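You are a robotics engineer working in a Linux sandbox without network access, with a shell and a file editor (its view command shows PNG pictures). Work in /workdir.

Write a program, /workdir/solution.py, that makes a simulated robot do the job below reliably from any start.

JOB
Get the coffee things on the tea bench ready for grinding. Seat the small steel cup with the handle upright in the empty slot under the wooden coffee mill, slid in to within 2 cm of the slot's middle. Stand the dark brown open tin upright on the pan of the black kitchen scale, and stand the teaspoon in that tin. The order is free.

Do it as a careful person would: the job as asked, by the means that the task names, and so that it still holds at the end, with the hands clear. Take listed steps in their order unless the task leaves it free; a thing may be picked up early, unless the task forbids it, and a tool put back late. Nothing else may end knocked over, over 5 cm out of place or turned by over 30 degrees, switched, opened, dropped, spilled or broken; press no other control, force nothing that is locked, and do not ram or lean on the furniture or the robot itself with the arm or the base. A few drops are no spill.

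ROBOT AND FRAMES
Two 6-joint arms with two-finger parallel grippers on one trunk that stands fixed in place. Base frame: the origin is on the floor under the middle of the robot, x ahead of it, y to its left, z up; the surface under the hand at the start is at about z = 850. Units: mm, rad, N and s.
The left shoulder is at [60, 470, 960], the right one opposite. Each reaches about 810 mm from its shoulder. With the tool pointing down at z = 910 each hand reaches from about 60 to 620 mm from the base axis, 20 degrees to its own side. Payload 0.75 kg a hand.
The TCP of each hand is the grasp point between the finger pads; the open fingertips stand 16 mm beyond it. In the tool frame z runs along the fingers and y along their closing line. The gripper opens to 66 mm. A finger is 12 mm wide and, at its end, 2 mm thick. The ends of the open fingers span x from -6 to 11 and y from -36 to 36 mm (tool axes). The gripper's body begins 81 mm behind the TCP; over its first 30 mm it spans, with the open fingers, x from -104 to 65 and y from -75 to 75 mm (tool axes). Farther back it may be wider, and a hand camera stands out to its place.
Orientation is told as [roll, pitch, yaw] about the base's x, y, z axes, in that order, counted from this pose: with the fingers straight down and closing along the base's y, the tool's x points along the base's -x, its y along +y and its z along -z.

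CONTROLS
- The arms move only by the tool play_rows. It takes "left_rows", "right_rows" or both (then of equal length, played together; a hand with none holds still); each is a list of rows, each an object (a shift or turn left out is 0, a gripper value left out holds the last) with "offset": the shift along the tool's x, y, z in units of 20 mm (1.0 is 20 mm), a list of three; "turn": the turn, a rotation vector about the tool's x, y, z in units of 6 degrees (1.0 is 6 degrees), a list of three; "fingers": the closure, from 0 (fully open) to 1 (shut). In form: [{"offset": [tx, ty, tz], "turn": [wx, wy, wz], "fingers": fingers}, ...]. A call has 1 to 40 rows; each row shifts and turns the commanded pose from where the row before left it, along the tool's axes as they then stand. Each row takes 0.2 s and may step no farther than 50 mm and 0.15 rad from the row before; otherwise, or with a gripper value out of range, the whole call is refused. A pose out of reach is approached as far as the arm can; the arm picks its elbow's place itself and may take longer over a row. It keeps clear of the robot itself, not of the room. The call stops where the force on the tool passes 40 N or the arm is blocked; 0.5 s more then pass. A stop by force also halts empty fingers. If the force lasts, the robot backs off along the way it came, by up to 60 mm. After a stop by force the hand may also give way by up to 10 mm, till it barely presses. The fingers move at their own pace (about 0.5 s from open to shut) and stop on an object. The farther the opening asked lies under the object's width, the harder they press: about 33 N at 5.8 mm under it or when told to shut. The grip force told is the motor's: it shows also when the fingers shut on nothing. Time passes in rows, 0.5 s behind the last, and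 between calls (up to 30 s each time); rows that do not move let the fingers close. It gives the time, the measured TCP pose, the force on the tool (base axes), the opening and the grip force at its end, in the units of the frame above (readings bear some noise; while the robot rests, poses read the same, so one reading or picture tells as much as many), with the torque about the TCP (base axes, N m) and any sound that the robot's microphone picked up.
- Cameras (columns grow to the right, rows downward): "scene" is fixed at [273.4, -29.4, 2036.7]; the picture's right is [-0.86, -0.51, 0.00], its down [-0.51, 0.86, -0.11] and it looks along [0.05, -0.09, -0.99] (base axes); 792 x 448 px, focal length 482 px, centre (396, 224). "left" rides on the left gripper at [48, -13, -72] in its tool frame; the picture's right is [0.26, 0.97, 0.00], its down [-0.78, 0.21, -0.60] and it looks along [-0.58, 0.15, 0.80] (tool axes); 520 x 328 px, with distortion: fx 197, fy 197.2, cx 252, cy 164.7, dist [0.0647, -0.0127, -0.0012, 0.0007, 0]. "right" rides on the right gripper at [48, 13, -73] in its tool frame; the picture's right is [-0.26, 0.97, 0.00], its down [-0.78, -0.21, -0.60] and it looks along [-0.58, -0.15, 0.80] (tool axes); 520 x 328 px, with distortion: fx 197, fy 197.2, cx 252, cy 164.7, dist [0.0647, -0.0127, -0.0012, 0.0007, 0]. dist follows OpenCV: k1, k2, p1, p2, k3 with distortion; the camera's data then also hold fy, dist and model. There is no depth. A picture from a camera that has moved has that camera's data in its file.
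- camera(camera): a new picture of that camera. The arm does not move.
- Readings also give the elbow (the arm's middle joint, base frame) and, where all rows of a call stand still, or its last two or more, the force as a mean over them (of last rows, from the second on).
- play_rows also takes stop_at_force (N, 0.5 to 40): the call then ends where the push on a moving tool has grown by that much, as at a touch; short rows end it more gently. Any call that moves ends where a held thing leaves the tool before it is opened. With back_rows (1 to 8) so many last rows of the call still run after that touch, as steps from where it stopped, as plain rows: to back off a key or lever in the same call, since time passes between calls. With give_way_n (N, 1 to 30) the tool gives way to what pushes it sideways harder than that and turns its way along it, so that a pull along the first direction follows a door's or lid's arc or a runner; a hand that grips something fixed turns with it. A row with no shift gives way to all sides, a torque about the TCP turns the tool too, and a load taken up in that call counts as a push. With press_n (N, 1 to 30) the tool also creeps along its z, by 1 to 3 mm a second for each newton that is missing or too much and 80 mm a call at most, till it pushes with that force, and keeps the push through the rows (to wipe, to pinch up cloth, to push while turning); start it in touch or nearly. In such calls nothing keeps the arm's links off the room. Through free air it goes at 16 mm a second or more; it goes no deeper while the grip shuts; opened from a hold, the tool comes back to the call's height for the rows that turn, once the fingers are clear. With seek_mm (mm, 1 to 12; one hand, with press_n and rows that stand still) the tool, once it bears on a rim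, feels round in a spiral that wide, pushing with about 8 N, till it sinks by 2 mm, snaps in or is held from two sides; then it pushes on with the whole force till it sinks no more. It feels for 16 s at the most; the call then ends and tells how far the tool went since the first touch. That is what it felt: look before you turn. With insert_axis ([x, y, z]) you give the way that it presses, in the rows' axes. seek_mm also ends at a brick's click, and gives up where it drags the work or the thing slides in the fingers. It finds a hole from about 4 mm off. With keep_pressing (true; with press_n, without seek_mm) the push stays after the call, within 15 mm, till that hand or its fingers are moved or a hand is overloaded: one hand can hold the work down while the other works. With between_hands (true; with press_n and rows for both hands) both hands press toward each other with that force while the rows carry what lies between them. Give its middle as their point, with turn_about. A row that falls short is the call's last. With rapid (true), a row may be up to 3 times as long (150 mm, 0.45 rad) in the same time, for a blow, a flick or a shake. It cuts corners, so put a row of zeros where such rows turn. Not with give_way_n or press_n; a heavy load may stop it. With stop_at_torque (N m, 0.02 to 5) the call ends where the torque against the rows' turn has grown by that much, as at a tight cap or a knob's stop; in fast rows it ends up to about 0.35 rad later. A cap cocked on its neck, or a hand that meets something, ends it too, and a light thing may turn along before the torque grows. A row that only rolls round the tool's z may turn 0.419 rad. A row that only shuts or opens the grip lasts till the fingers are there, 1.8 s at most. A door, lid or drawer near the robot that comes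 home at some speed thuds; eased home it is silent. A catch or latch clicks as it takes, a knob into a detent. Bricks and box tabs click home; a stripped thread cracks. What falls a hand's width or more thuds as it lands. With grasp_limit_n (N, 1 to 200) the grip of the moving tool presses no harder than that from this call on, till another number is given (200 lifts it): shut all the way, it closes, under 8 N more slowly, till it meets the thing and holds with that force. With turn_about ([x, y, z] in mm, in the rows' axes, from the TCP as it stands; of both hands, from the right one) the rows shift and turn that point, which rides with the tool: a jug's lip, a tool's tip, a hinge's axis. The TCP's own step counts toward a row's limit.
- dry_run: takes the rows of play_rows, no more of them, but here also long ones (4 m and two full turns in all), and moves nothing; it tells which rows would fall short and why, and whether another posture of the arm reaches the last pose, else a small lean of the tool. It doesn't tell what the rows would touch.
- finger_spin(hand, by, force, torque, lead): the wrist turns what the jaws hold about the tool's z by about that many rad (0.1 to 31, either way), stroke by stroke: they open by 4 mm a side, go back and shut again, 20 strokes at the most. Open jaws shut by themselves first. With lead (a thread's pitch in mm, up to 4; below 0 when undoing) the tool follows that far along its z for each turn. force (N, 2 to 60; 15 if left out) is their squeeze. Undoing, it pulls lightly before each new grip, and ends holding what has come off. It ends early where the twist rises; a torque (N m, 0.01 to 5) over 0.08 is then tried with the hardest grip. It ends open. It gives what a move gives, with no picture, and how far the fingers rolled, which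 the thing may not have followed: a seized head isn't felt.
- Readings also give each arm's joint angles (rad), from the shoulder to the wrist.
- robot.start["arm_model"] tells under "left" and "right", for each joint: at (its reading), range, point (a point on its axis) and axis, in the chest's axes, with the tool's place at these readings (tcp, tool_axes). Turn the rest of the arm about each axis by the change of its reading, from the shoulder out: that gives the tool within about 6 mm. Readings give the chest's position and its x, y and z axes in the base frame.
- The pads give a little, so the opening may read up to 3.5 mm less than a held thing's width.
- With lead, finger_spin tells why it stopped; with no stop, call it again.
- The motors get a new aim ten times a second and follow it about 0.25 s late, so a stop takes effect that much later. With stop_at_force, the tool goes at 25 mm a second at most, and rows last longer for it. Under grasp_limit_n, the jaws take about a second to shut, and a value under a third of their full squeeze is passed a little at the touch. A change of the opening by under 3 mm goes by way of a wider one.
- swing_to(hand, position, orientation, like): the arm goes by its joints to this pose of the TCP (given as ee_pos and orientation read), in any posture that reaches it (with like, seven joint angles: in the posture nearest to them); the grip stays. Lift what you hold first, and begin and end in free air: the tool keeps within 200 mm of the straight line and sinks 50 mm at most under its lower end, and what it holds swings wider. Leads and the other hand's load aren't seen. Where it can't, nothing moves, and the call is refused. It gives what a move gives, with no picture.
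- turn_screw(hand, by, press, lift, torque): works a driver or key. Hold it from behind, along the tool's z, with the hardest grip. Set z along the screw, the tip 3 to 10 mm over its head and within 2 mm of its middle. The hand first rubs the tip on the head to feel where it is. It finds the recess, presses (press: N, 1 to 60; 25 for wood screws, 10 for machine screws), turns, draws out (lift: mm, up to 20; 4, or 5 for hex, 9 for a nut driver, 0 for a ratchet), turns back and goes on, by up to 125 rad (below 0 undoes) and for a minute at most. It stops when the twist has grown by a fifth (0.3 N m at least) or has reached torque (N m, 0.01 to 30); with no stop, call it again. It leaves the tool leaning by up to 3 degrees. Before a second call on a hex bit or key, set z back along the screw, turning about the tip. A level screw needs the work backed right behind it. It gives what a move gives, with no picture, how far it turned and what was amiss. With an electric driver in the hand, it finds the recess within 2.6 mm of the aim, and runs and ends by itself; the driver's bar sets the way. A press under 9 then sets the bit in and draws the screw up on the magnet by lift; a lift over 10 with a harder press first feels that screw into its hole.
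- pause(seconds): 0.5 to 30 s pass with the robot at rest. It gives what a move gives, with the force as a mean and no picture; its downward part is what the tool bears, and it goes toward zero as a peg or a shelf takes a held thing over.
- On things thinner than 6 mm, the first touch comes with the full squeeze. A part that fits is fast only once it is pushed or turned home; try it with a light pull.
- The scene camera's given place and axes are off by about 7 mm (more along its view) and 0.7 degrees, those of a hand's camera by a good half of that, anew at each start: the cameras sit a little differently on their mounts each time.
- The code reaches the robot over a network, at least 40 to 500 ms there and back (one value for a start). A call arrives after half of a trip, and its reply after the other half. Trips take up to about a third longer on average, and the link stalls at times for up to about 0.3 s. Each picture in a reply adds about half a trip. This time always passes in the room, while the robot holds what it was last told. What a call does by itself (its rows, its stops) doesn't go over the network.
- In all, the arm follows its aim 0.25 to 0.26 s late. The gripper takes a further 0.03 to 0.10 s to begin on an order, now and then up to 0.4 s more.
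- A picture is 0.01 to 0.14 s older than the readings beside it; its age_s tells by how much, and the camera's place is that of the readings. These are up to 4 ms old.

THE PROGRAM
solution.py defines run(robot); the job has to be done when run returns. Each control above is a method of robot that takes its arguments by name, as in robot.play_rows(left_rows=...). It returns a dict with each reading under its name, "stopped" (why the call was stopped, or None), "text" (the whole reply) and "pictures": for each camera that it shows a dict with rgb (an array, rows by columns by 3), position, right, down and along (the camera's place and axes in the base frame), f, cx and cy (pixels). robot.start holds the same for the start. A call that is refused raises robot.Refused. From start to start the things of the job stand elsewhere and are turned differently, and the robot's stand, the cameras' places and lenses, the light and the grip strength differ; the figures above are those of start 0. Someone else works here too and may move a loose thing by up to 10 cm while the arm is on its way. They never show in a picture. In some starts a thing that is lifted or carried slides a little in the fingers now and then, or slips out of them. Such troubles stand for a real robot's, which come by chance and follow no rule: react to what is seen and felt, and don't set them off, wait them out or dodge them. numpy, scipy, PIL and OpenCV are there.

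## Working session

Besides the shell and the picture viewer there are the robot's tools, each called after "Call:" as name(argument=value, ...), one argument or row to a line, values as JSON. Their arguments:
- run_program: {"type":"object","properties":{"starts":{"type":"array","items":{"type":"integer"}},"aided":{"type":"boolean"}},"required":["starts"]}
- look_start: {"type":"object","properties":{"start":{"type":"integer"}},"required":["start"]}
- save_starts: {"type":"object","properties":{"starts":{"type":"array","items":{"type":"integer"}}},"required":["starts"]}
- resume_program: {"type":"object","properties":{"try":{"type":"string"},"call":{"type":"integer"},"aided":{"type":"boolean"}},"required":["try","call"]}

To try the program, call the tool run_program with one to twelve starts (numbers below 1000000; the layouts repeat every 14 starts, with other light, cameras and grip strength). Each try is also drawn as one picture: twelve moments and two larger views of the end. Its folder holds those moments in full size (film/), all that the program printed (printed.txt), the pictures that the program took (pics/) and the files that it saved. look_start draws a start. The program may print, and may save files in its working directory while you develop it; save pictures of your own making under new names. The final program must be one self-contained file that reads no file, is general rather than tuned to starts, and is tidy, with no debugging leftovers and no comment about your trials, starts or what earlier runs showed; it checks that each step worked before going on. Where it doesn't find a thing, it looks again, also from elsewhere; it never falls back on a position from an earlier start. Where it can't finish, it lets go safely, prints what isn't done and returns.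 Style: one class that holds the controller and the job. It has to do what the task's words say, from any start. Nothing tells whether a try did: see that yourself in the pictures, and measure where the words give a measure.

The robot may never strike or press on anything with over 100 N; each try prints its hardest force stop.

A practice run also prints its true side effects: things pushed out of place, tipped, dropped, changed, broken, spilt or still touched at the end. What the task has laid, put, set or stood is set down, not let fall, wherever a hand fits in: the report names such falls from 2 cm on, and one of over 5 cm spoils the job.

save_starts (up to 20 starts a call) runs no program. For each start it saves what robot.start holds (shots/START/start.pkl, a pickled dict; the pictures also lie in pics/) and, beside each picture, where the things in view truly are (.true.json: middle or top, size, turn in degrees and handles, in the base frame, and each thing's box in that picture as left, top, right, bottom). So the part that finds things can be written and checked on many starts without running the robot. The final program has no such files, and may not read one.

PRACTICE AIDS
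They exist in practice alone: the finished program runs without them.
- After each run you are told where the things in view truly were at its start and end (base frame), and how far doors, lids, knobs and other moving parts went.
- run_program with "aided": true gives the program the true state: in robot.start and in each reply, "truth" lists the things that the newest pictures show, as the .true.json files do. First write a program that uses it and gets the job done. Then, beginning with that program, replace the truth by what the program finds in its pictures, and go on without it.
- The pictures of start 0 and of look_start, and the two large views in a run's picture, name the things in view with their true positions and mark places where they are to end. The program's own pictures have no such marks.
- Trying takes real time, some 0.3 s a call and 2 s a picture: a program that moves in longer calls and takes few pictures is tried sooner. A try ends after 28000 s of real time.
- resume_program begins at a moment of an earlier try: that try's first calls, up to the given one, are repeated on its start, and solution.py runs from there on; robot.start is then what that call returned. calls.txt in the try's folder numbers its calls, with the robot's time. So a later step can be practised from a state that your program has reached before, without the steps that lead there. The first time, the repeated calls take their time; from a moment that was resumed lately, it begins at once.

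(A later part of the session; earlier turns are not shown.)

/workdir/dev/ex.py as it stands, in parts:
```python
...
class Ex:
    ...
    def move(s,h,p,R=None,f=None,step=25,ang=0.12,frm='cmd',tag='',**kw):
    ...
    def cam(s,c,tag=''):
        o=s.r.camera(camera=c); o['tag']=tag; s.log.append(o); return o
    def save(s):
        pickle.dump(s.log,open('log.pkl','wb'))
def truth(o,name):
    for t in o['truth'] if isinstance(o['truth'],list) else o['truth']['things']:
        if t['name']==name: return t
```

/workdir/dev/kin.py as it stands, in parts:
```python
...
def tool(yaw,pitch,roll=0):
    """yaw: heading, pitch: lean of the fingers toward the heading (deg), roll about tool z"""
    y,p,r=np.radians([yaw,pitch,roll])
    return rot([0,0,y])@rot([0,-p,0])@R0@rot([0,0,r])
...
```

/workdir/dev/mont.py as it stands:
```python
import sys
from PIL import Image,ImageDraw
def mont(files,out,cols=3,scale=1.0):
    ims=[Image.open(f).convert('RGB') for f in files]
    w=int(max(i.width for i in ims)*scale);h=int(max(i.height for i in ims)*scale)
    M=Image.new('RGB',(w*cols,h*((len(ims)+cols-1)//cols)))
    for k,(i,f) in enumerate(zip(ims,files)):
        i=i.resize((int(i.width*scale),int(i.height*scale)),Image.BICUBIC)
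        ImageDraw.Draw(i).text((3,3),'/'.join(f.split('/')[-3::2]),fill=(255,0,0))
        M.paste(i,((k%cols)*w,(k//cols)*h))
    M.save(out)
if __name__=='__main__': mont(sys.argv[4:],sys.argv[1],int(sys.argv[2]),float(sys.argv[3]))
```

View /tmp/a.png

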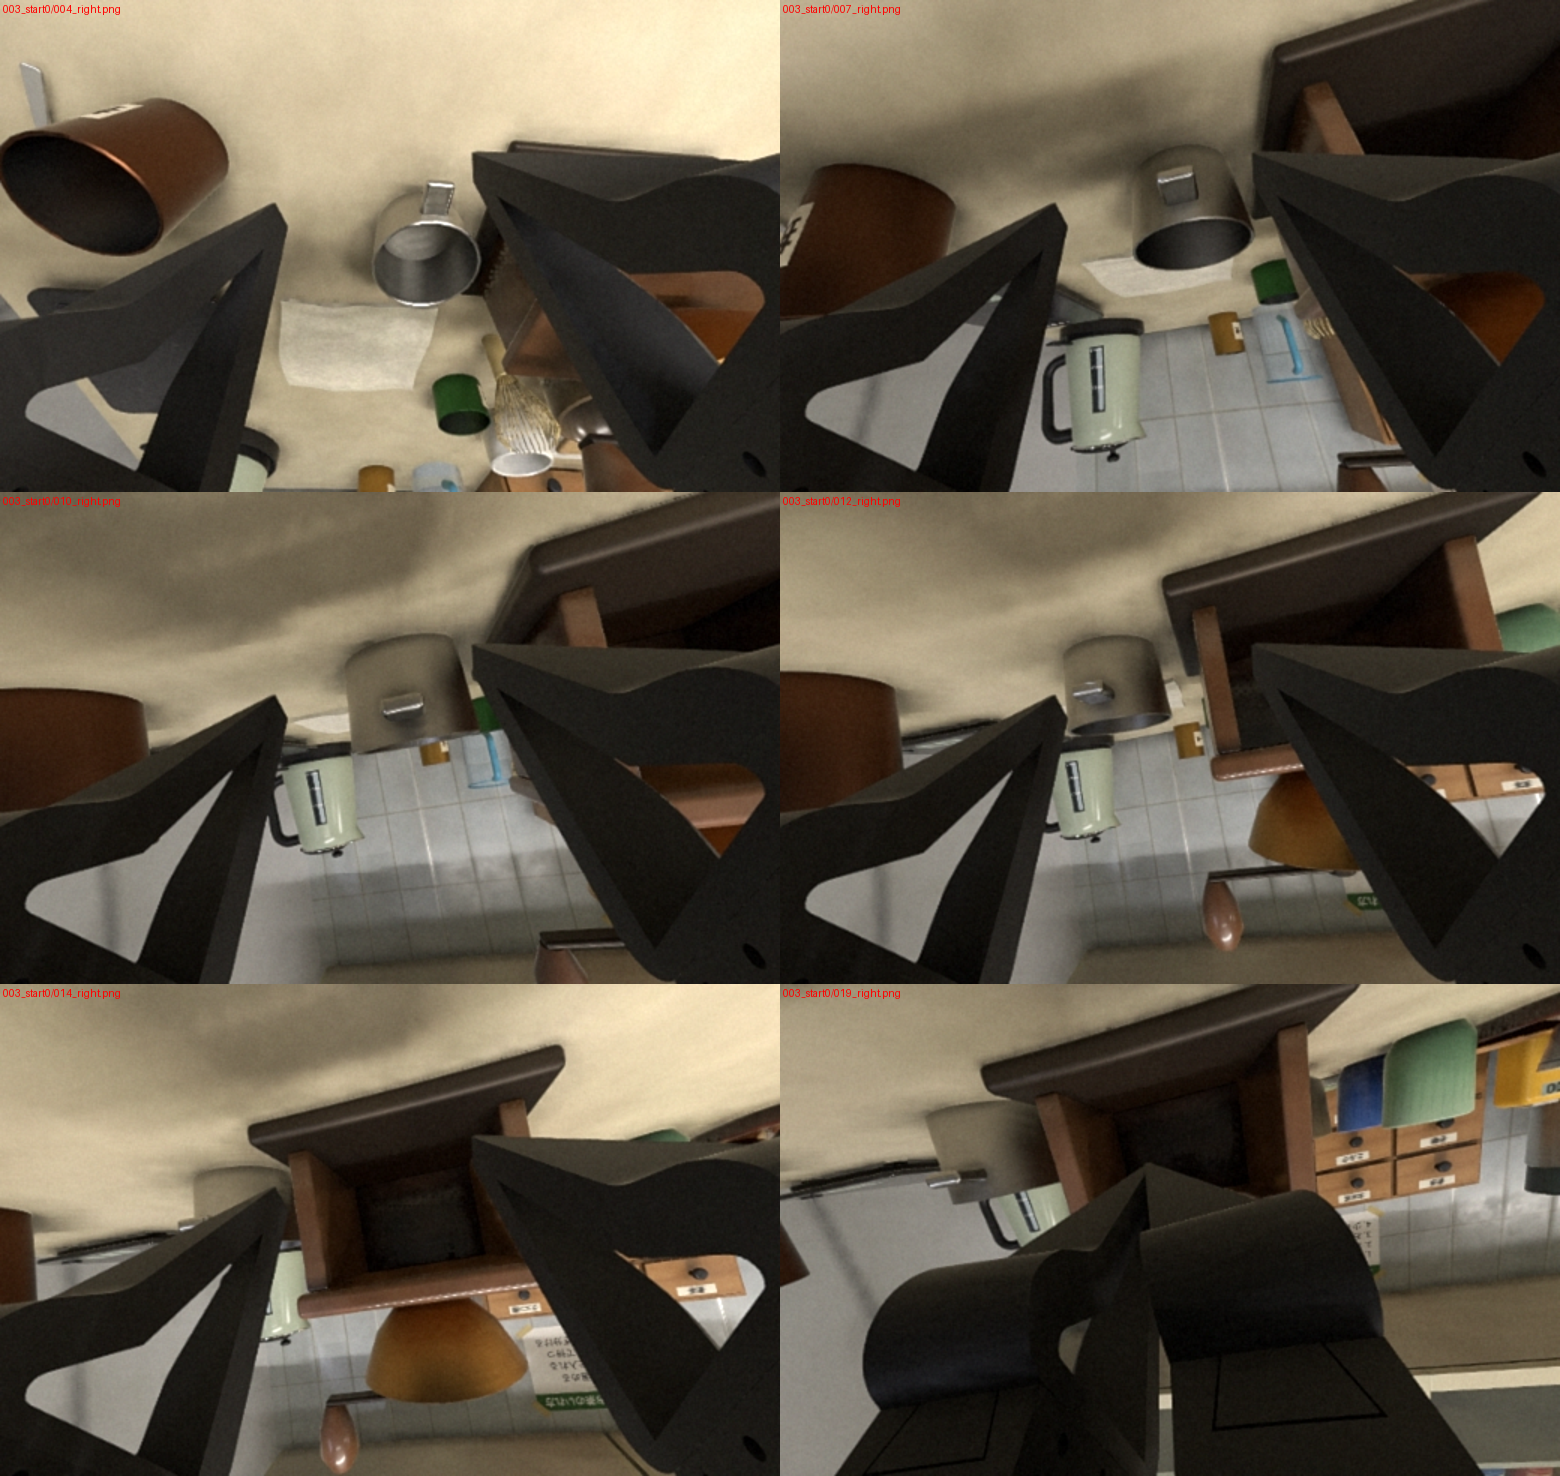

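View /workdir/runs/003_start0/film.png

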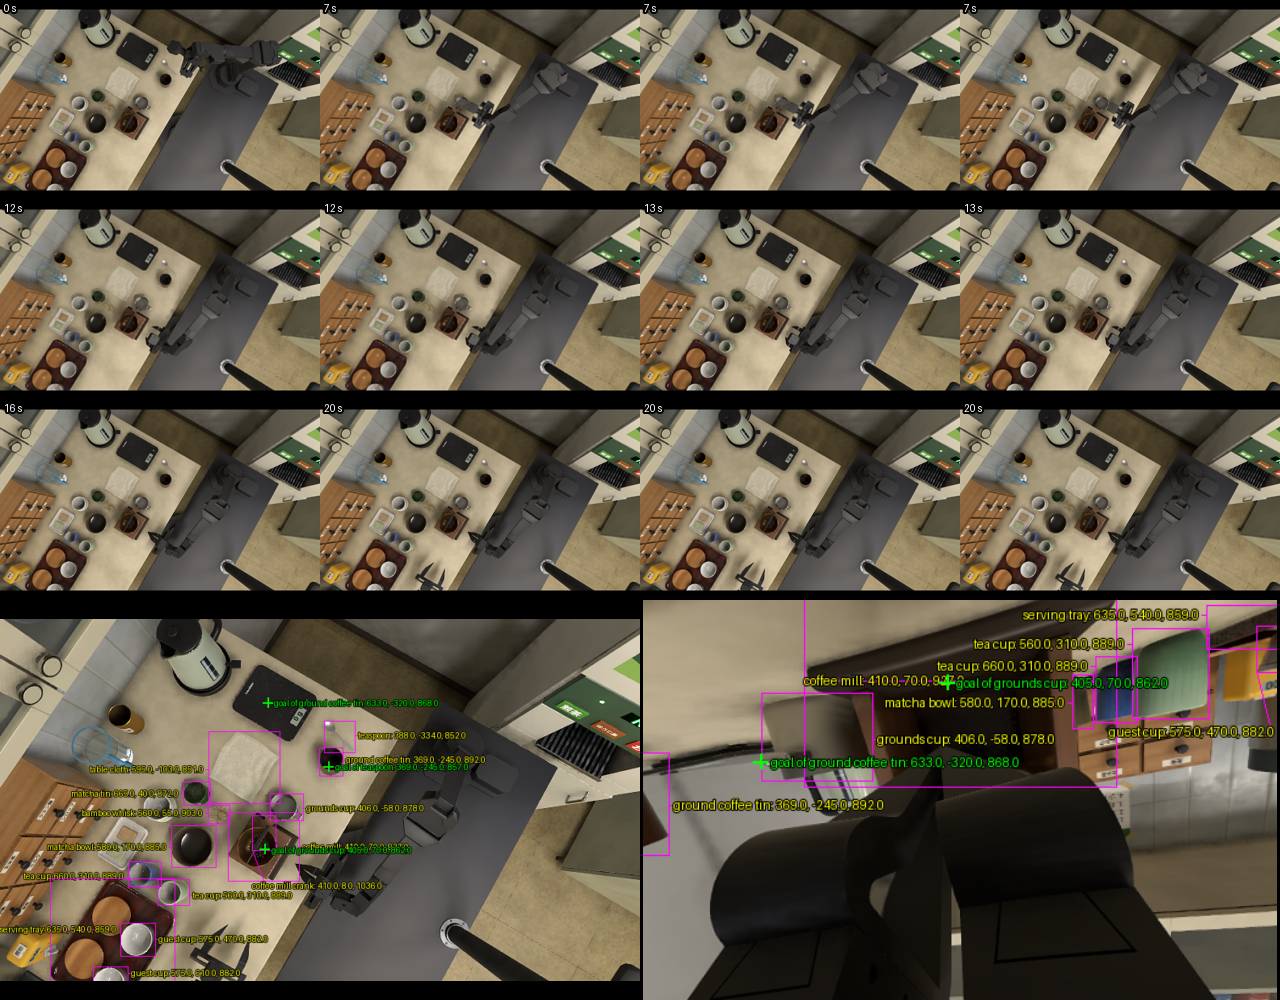

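```bash
cd /workdir; python3 - <<'E'
import pickle
L=pickle.load(open('runs/003_start0/log.pkl','rb'))
seen={}
for o in L:
    for t in o.get('truth',[]): seen[t['name']]=t
for t in seen.values(): print(t)
for o in L: print(o.get('tag'),[k for k in o.keys()][-6:], 'truth' in o and len(o['truth']))
E
python3 dev/mont.py /tmp/a.png 2 1.3 runs/003_start0/pics/{008_scene,016_scene,020_scene,023_scene,022_left,002_right}.png
```

```text
{'name': 'grounds cup', 'centre': [406.0, -58.0, 878.0], 'size': [80.0, 100.0, 55.0], 'yaw': -90.0, 'tilt': 0, 'foot_top_z': [850.0, 905.0], 'handles': [[366.0, -58.0, 890.0]]}
{'name': 'ground coffee tin', 'centre': [369.0, -245.0, 892.0], 'size': [68.0, 68.0, 85.0], 'yaw': 56.0, 'tilt': 0, 'foot_top_z': [850.0, 935.0]}
{'name': 'kitchen scale pan', 'top': [633.0, -320.0, 868.0], 'size': [146.0, 140.0], 'yaw': -90.0}
{'name': 'teaspoon', 'centre': [388.0, -334.0, 852.0], 'size': [129.0, 24.0, 7.0], 'yaw': -16.0, 'tilt': 3, 'foot_top_z': [846.0, 858.0]}
{'name': 'coffee mill crank', 'centre': [410.0, 8.0, 1036.0], 'handles': [[410.0, -8.0, 1046.0]], 'moves': 'turns', 'axis': [0.0, 0.0, -1.0], 'pivot': [410.0, 70.0, 1015.0], 'now': -0.0, 'shut_open': [0.0, 360.0]}
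{'name': 'kitchen scale tare button', 'centre': [529.0, -375.0, 869.0], 'handles': [[529.0, -375.0, 871.0]], 'moves': 'slides', 'axis': [0.0, 0.0, -1.0], 'now': -0.0, 'shut_open': [0.0, 2.0]}
{'name': 'guest cup', 'centre': [575.0, 610.0, 882.0], 'size': [88.0, 84.0, 55.0], 'yaw': -90.0, 'tilt': 0, 'foot_top_z': [855.0, 910.0]}
{'name': 'tea cup', 'centre': [660.0, 310.0, 889.0], 'size': [66.0, 63.0, 78.0], 'yaw': -90.0, 'tilt': 0, 'foot_top_z': [850.0, 928.0]}
{'name': 'kitchen scale', 'centre': [615.0, -320.0, 859.0], 'size': [170.0, 220.0, 18.0], 'yaw': -90.0, 'tilt': 0, 'foot_top_z': [850.0, 868.0]}
{'name': 'coffee mill', 'centre': [410.0, 70.0, 927.0], 'size': [150.0, 150.0, 155.0], 'yaw': -90.0, 'tilt': 0, 'foot_top_z': [850.0, 1005.0]}
{'name': 'table cloth', 'centre': [595.0, -103.0, 851.0], 'corners': [[671.0, -185.0, 851.0], [667.0, -19.0, 853.0], [511.0, -19.0, 851.0], [515.0, -184.0, 852.0]], 'top_z': 854.0, 'own_corners': [[511.0, -19.0, 851.0], [515.0, -184.0, 852.0], [671.0, -185.0, 851.0], [667.0, -19.0, 853.0]], 'lies_open': 1.0}
{'name': 'bamboo whisk', 'centre': [560.0, 55.0, 903.0], 'size': [50.0, 48.0, 107.0], 'yaw': -90.0, 'tilt': 0, 'foot_top_z': [850.0, 957.0]}
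{'name': 'matcha tin', 'centre': [665.0, 40.0, 872.0], 'size': [66.0, 66.0, 45.0], 'yaw': -90.0, 'tilt': 0, 'foot_top_z': [850.0, 895.0]}
{'name': 'matcha bowl', 'centre': [580.0, 170.0, 885.0], 'size': [120.0, 114.0, 71.0], 'yaw': -90.0, 'tilt': 0, 'foot_top_z': [850.0, 921.0]}
{'name': 'coffee mill cup bay', 'top': [405.0, 70.0, 862.0], 'size': [92.0, 92.0], 'yaw': -90.0}
{'name': 'sugar bowl', 'centre': [730.0, 130.0, 880.0], 'size': [84.0, 80.0, 60.0], 'yaw': -90.0, 'tilt': 0, 'foot_top_z': [850.0, 910.0]}
{'name': 'serving tray', 'centre': [635.0, 540.0, 859.0], 'size': [330.0, 240.0, 18.0], 'yaw': -90.0, 'tilt': 0, 'foot_top_z': [850.0, 868.0]}
None ['right_elbow', 'chest position', 'chest axes', 'truth', 'pictures', 'arm_model'] 10
a ["right joints allow a turn about the tool's z of", 'chest position', 'chest axes', 'truth', 'pictures', 'tag'] 13
 ['stopped', 'text', 'taken', 'truth', 'pictures', 'tag'] 13
b ["right joints allow a turn about the tool's z of", 'chest position', 'chest axes', 'truth', 'pictures', 'tag'] 15
 ['stopped', 'text', 'taken', 'truth', 'pictures', 'tag'] 15
c ["right joints allow a turn about the tool's z of", 'chest position', 'chest axes', 'truth', 'pictures', 'tag'] 15
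 ['stopped', 'text', 'taken', 'truth', 'pictures', 'tag'] 16
 ['stopped', 'text', 'taken', 'truth', 'pictures', 'tag'] 16
d ["right joints allow a turn about the tool's z of", 'chest position', 'chest axes', 'truth', 'pictures', 'tag'] 16
 ['stopped', 'text', 'taken', 'truth', 'pictures', 'tag'] 16
e ["right joints allow a turn about the tool's z of", 'chest position', 'chest axes', 'truth', 'pictures', 'tag'] 15
 ['stopped', 'text', 'taken', 'truth', 'pictures', 'tag'] 15
f ["right joints allow a turn about the tool's z of", 'chest position', 'chest axes', 'truth', 'pictures', 'tag'] 16
 ['stopped', 'text', 'taken', 'truth', 'pictures', 'tag'] 16
 ['stopped', 'text', 'taken', 'truth', 'pictures', 'tag'] 16
 ['stopped', 'text', 'taken', 'truth', 'pictures', 'tag'] 16
g ["right joints allow a turn about the tool's z of", 'chest position', 'chest axes', 'truth', 'pictures', 'tag'] 16
 ['stopped', 'text', 'taken', 'truth', 'pictures', 'tag'] 16
 ['stopped', 'text', 'taken', 'truth', 'pictures', 'tag'] 16
h ["left joints allow a turn about the tool's z of", 'chest position', 'chest axes', 'truth', 'pictures', 'tag'] 16
 ['stopped', 'text', 'taken', 'truth', 'pictures', 'tag'] 16
 ['stopped', 'text', 'taken', 'truth', 'pictures', 'tag'] 16
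```

View /tmp/a.png

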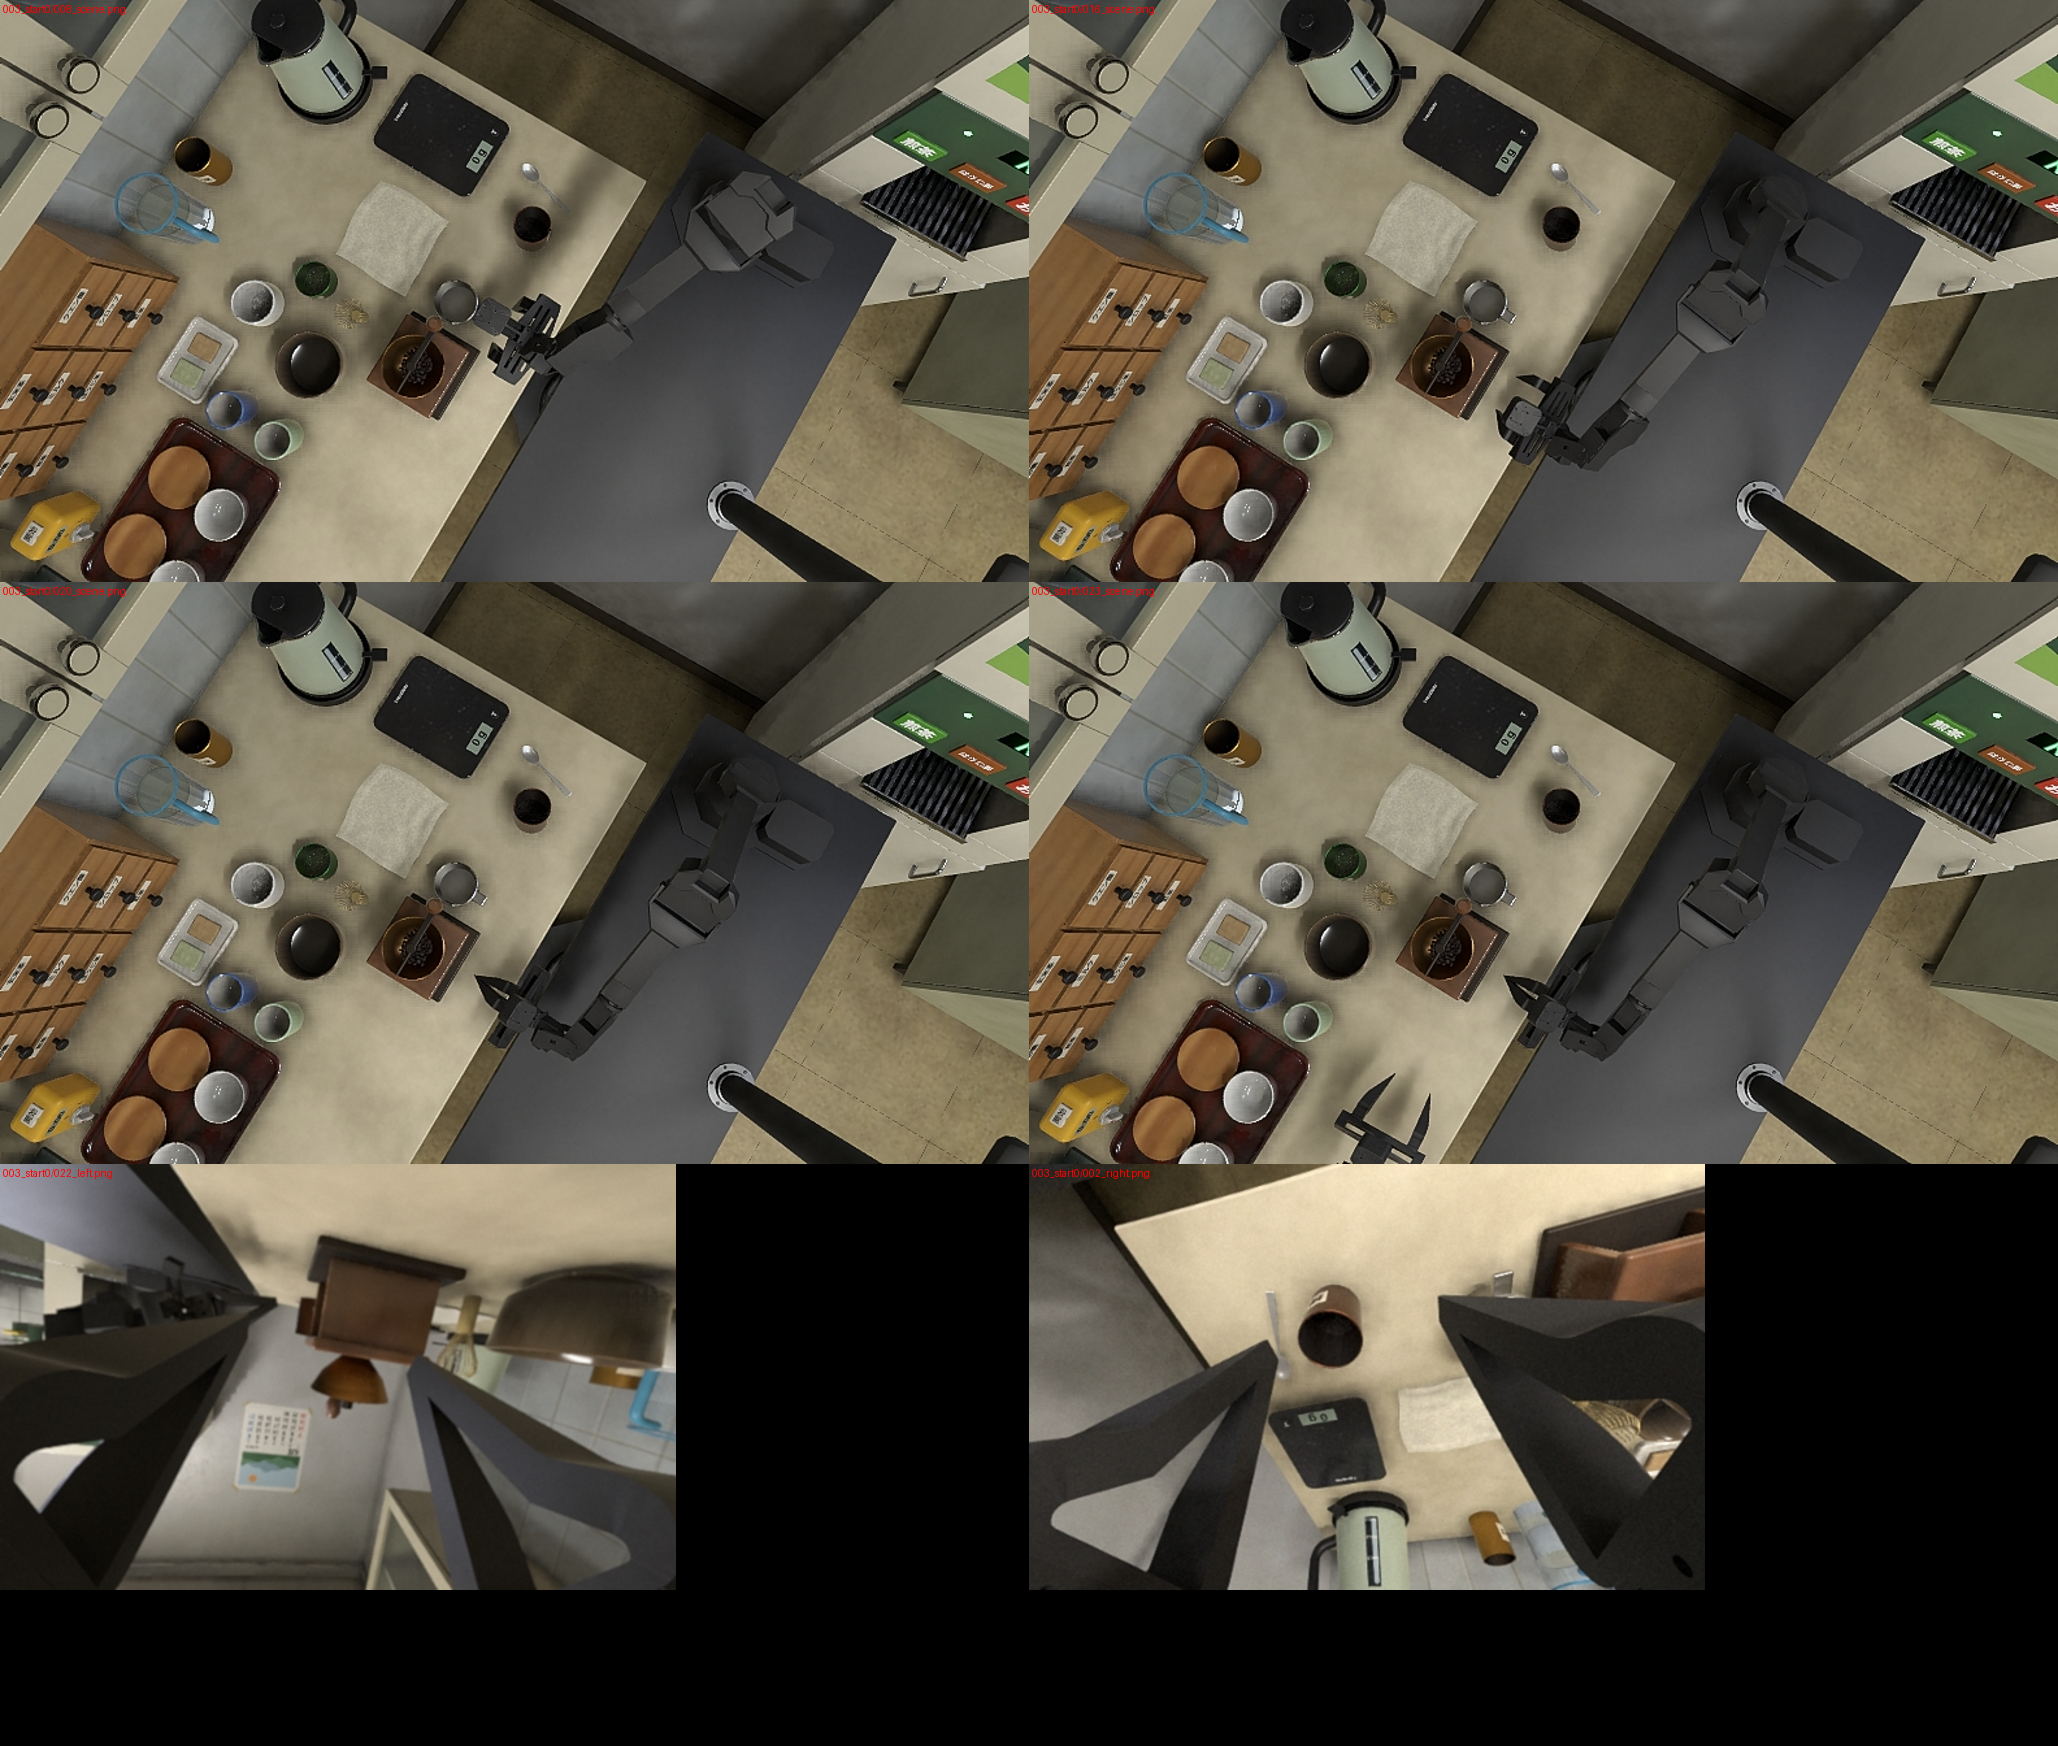

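```bash
cd /workdir; cat > dev/vis.py <<'E'
import numpy as np,cv2
from kin import *
class Cam:
    def __init__(s,p):
        s.img=p['rgb']; s.c=np.array(p['position'],float)
        s.R=Rot.from_matrix(np.array([p['right'],p['down'],p['along']]).T).as_matrix()
        s.K=np.array([[p['f'],0,p['cx']],[0,p.get('fy',p['f']),p['cy']],[0,0,1.]])
        s.d=np.array(p.get('dist',np.zeros(5)),float)
    def proj(s,P):
        X=(np.asarray(P,float)-s.c)@s.R
        z=np.where(X[...,2]>1,X[...,2],np.nan);x=X[...,0]/z;y=X[...,1]/z
        r2=x*x+y*y;k1,k2,p1,p2,k3=s.d
        r2=np.where(r2<3.2,r2,np.nan)
        g=1+k1*r2+k2*r2*r2
        return np.stack([s.K[0,0]*(x*g+2*p1*x*y+p2*(r2+2*x*x))+s.K[0,2],s.K[1,1]*(y*g+p1*(r2+2*y*y)+2*p2*x*y)+s.K[1,2]],-1)
    def ray(s,uv):
        n=cv2.undistortPointsIter(np.array(uv,float).reshape(-1,1,2),s.K,s.d,None,None,(3,50,1e-9)).reshape(-1,2)
        return np.c_[n,np.ones(len(n))]@s.R.T
    def onz(s,uv,z):
        r=s.ray(uv);return s.c+r*((z-s.c[2])/r[:,2])[:,None]
def circle(c,r,z,n=60):
    a=np.linspace(0,2*np.pi,n);return np.c_[c[0]+r*np.cos(a),c[1]+r*np.sin(a),np.full(n,z)]
def rect(c,sx,sy,z,n=12):
    C=np.array([[1,1],[1,-1],[-1,-1],[-1,1],[1,1]])*[sx/2,sy/2]+c[:2]
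    P=np.vstack([np.linspace(C[i],C[i+1],n) for i in range(4)]);return np.c_[P,np.full(len(P),z)]
def draw(cam,polys,sc=2,col=(0,255,0),img=None,gam=0.7):
    if img is None:
        img=cv2.resize((255*(cam.img/255.)**gam).astype(np.uint8),None,fx=sc,fy=sc,interpolation=cv2.INTER_CUBIC)
    for P in polys:
        uv=(cam.proj(P)+0.5)*sc-0.5
        for a,b in zip(uv[:-1],uv[1:]):
            if np.isfinite(a).all() and np.isfinite(b).all(): cv2.line(img,tuple((a*16).astype(int)),tuple((b*16).astype(int)),col,1,cv2.LINE_AA,4)
    return img
def grid(ims,cols,out):
    h=max(i.shape[0] for i in ims);w=max(i.shape[1] for i in ims)
    M=np.zeros((h*((len(ims)+cols-1)//cols),w*cols,3),np.uint8)
    for k,i in enumerate(ims): M[(k//cols)*h:(k//cols)*h+i.shape[0],(k%cols)*w:(k%cols)*w+i.shape[1]]=i
    cv2.imwrite(out,M[...,::-1])
E
cd dev; python3 - <<'E'
from vis import *;import pickle
L=pickle.load(open('../runs/003_start0/log.pkl','rb'))
P=[circle((416,-58),40,850),circle((416,-58),40,905),rect(np.array([366,-58]),20,20,890),circle((369,-245),34,850),circle((369,-245),34,935),rect(np.array([410,70]),150,150,850),rect(np.array([410,70]),150,150,862),rect(np.array([615,-320]),220,170,868)]
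ims=[draw(Cam(o['pictures']['right']),P,1.5) for o in L if 'right' in o['pictures']]
grid([ims[i] for i in (0,2,3,6)],2,'/tmp/a.png')
E
```

```text
(no output)
```

View /tmp/a.png

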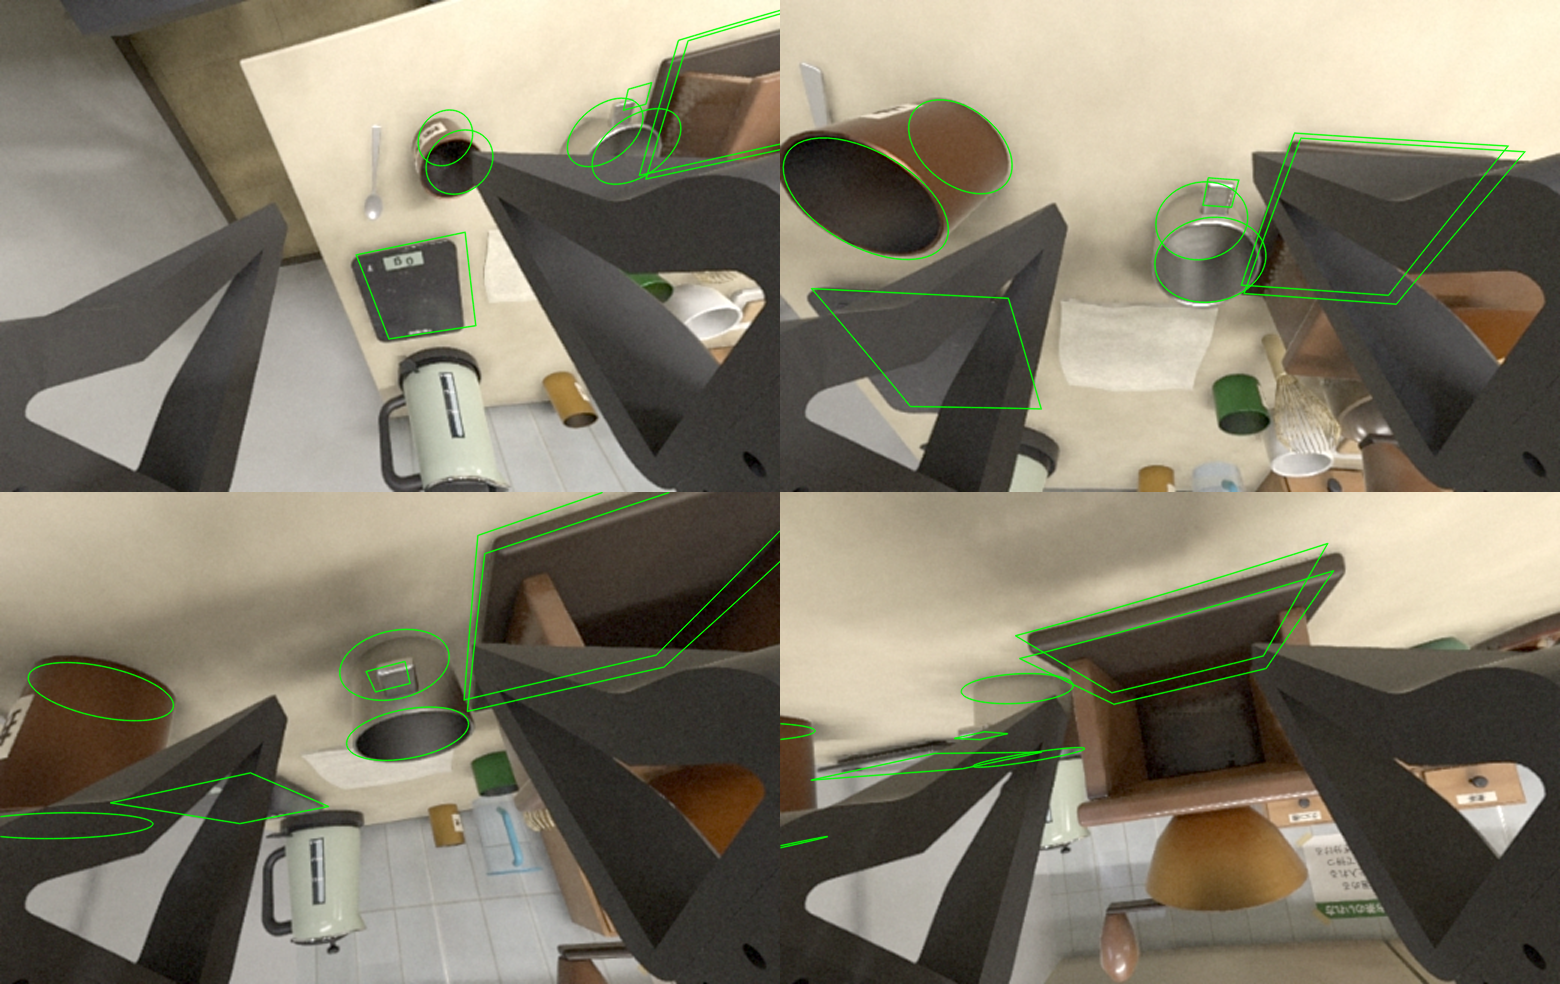

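```bash
cd /workdir; cat > solution.py <<'E'
import sys,os
sys.path.insert(0,'/workdir/dev')
from ex import *
def run(robot):
    e=Ex(robot)
    T=robot.start
    cup=np.array(truth(T,'grounds cup')['centre'])+[10,0,0]
    tin=np.array(truth(T,'ground coffee tin')['centre'])
    pan=np.array(truth(T,'kitchen scale pan')['top'])
    sp=truth(T,'teaspoon'); spc=np.array(sp['centre'])
    mill=pan+[-223,390,0]
    def head(p): return np.degrees(np.arctan2(p[1]+470,p[0]-60))
    def u(a): return np.array([np.cos(np.radians(a)),np.sin(np.radians(a)),0])
    def go(p,R,f=None,tag=''):
        e.move('right',p,R,f=f,tag=tag,step=30,ang=0.14); e.cam('right',tag)
    go([250,-520,1120],tool(-15,0),tag='park'); e.cam('scene')
    for f in (0.25,0.5,0.75,1.0,0.0):
        go([250,-520,1120],tool(-15,0),f=f,tag='f%.2f'%f)
    h=head(tin)
    go([*(tin-50*u(h))[:2],1040],tool(h,20),tag='tin1')
    go([*(tin-25*u(h)-33*u(h+90))[:2],985],tool(h,25),f=0.3,tag='tin2')
    go([*(tin-12*u(h)-33*u(h+90))[:2],962],tool(h,25),f=0.3,tag='tin3')
    h=head(pan)
    go([*(pan-100*u(h))[:2],1040],tool(h,25),f=0,tag='pan1')
    go([*(pan-33*u(h+90))[:2],980],tool(h,25),tag='pan2')
    go([*(pan-80*u(h))[:2],1090],tool(h,50),tag='pan3')
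    go([spc[0]-20,spc[1],1050],tool(head(spc),0),tag='sp1')
    go([cup[0]-120,cup[1]-20,1030],tool(15,15),tag='cup1')
    go([cup[0]-100,cup[1]-5,970],tool(0,35),tag='cup2')
    go([cup[0]-90,cup[1],925],tool(0,55),f=0.3,tag='cup3')
    go([mill[0]-170,cup[1],950],tool(0,55),f=0,tag='mill0')
    go([mill[0]-170,mill[1]-20,1000],tool(0,30),f=0,tag='mill1')
    go([mill[0]-170,mill[1],915],tool(0,55),tag='mill2')
    go([mill[0]-120,mill[1],910],tool(0,55),tag='mill3')
    go([mill[0]-120,mill[1],910],tool(0,55),f=0.7,tag='mill4')
    e.cam('scene')
    e.save()
E
```

```text
(no output)
```

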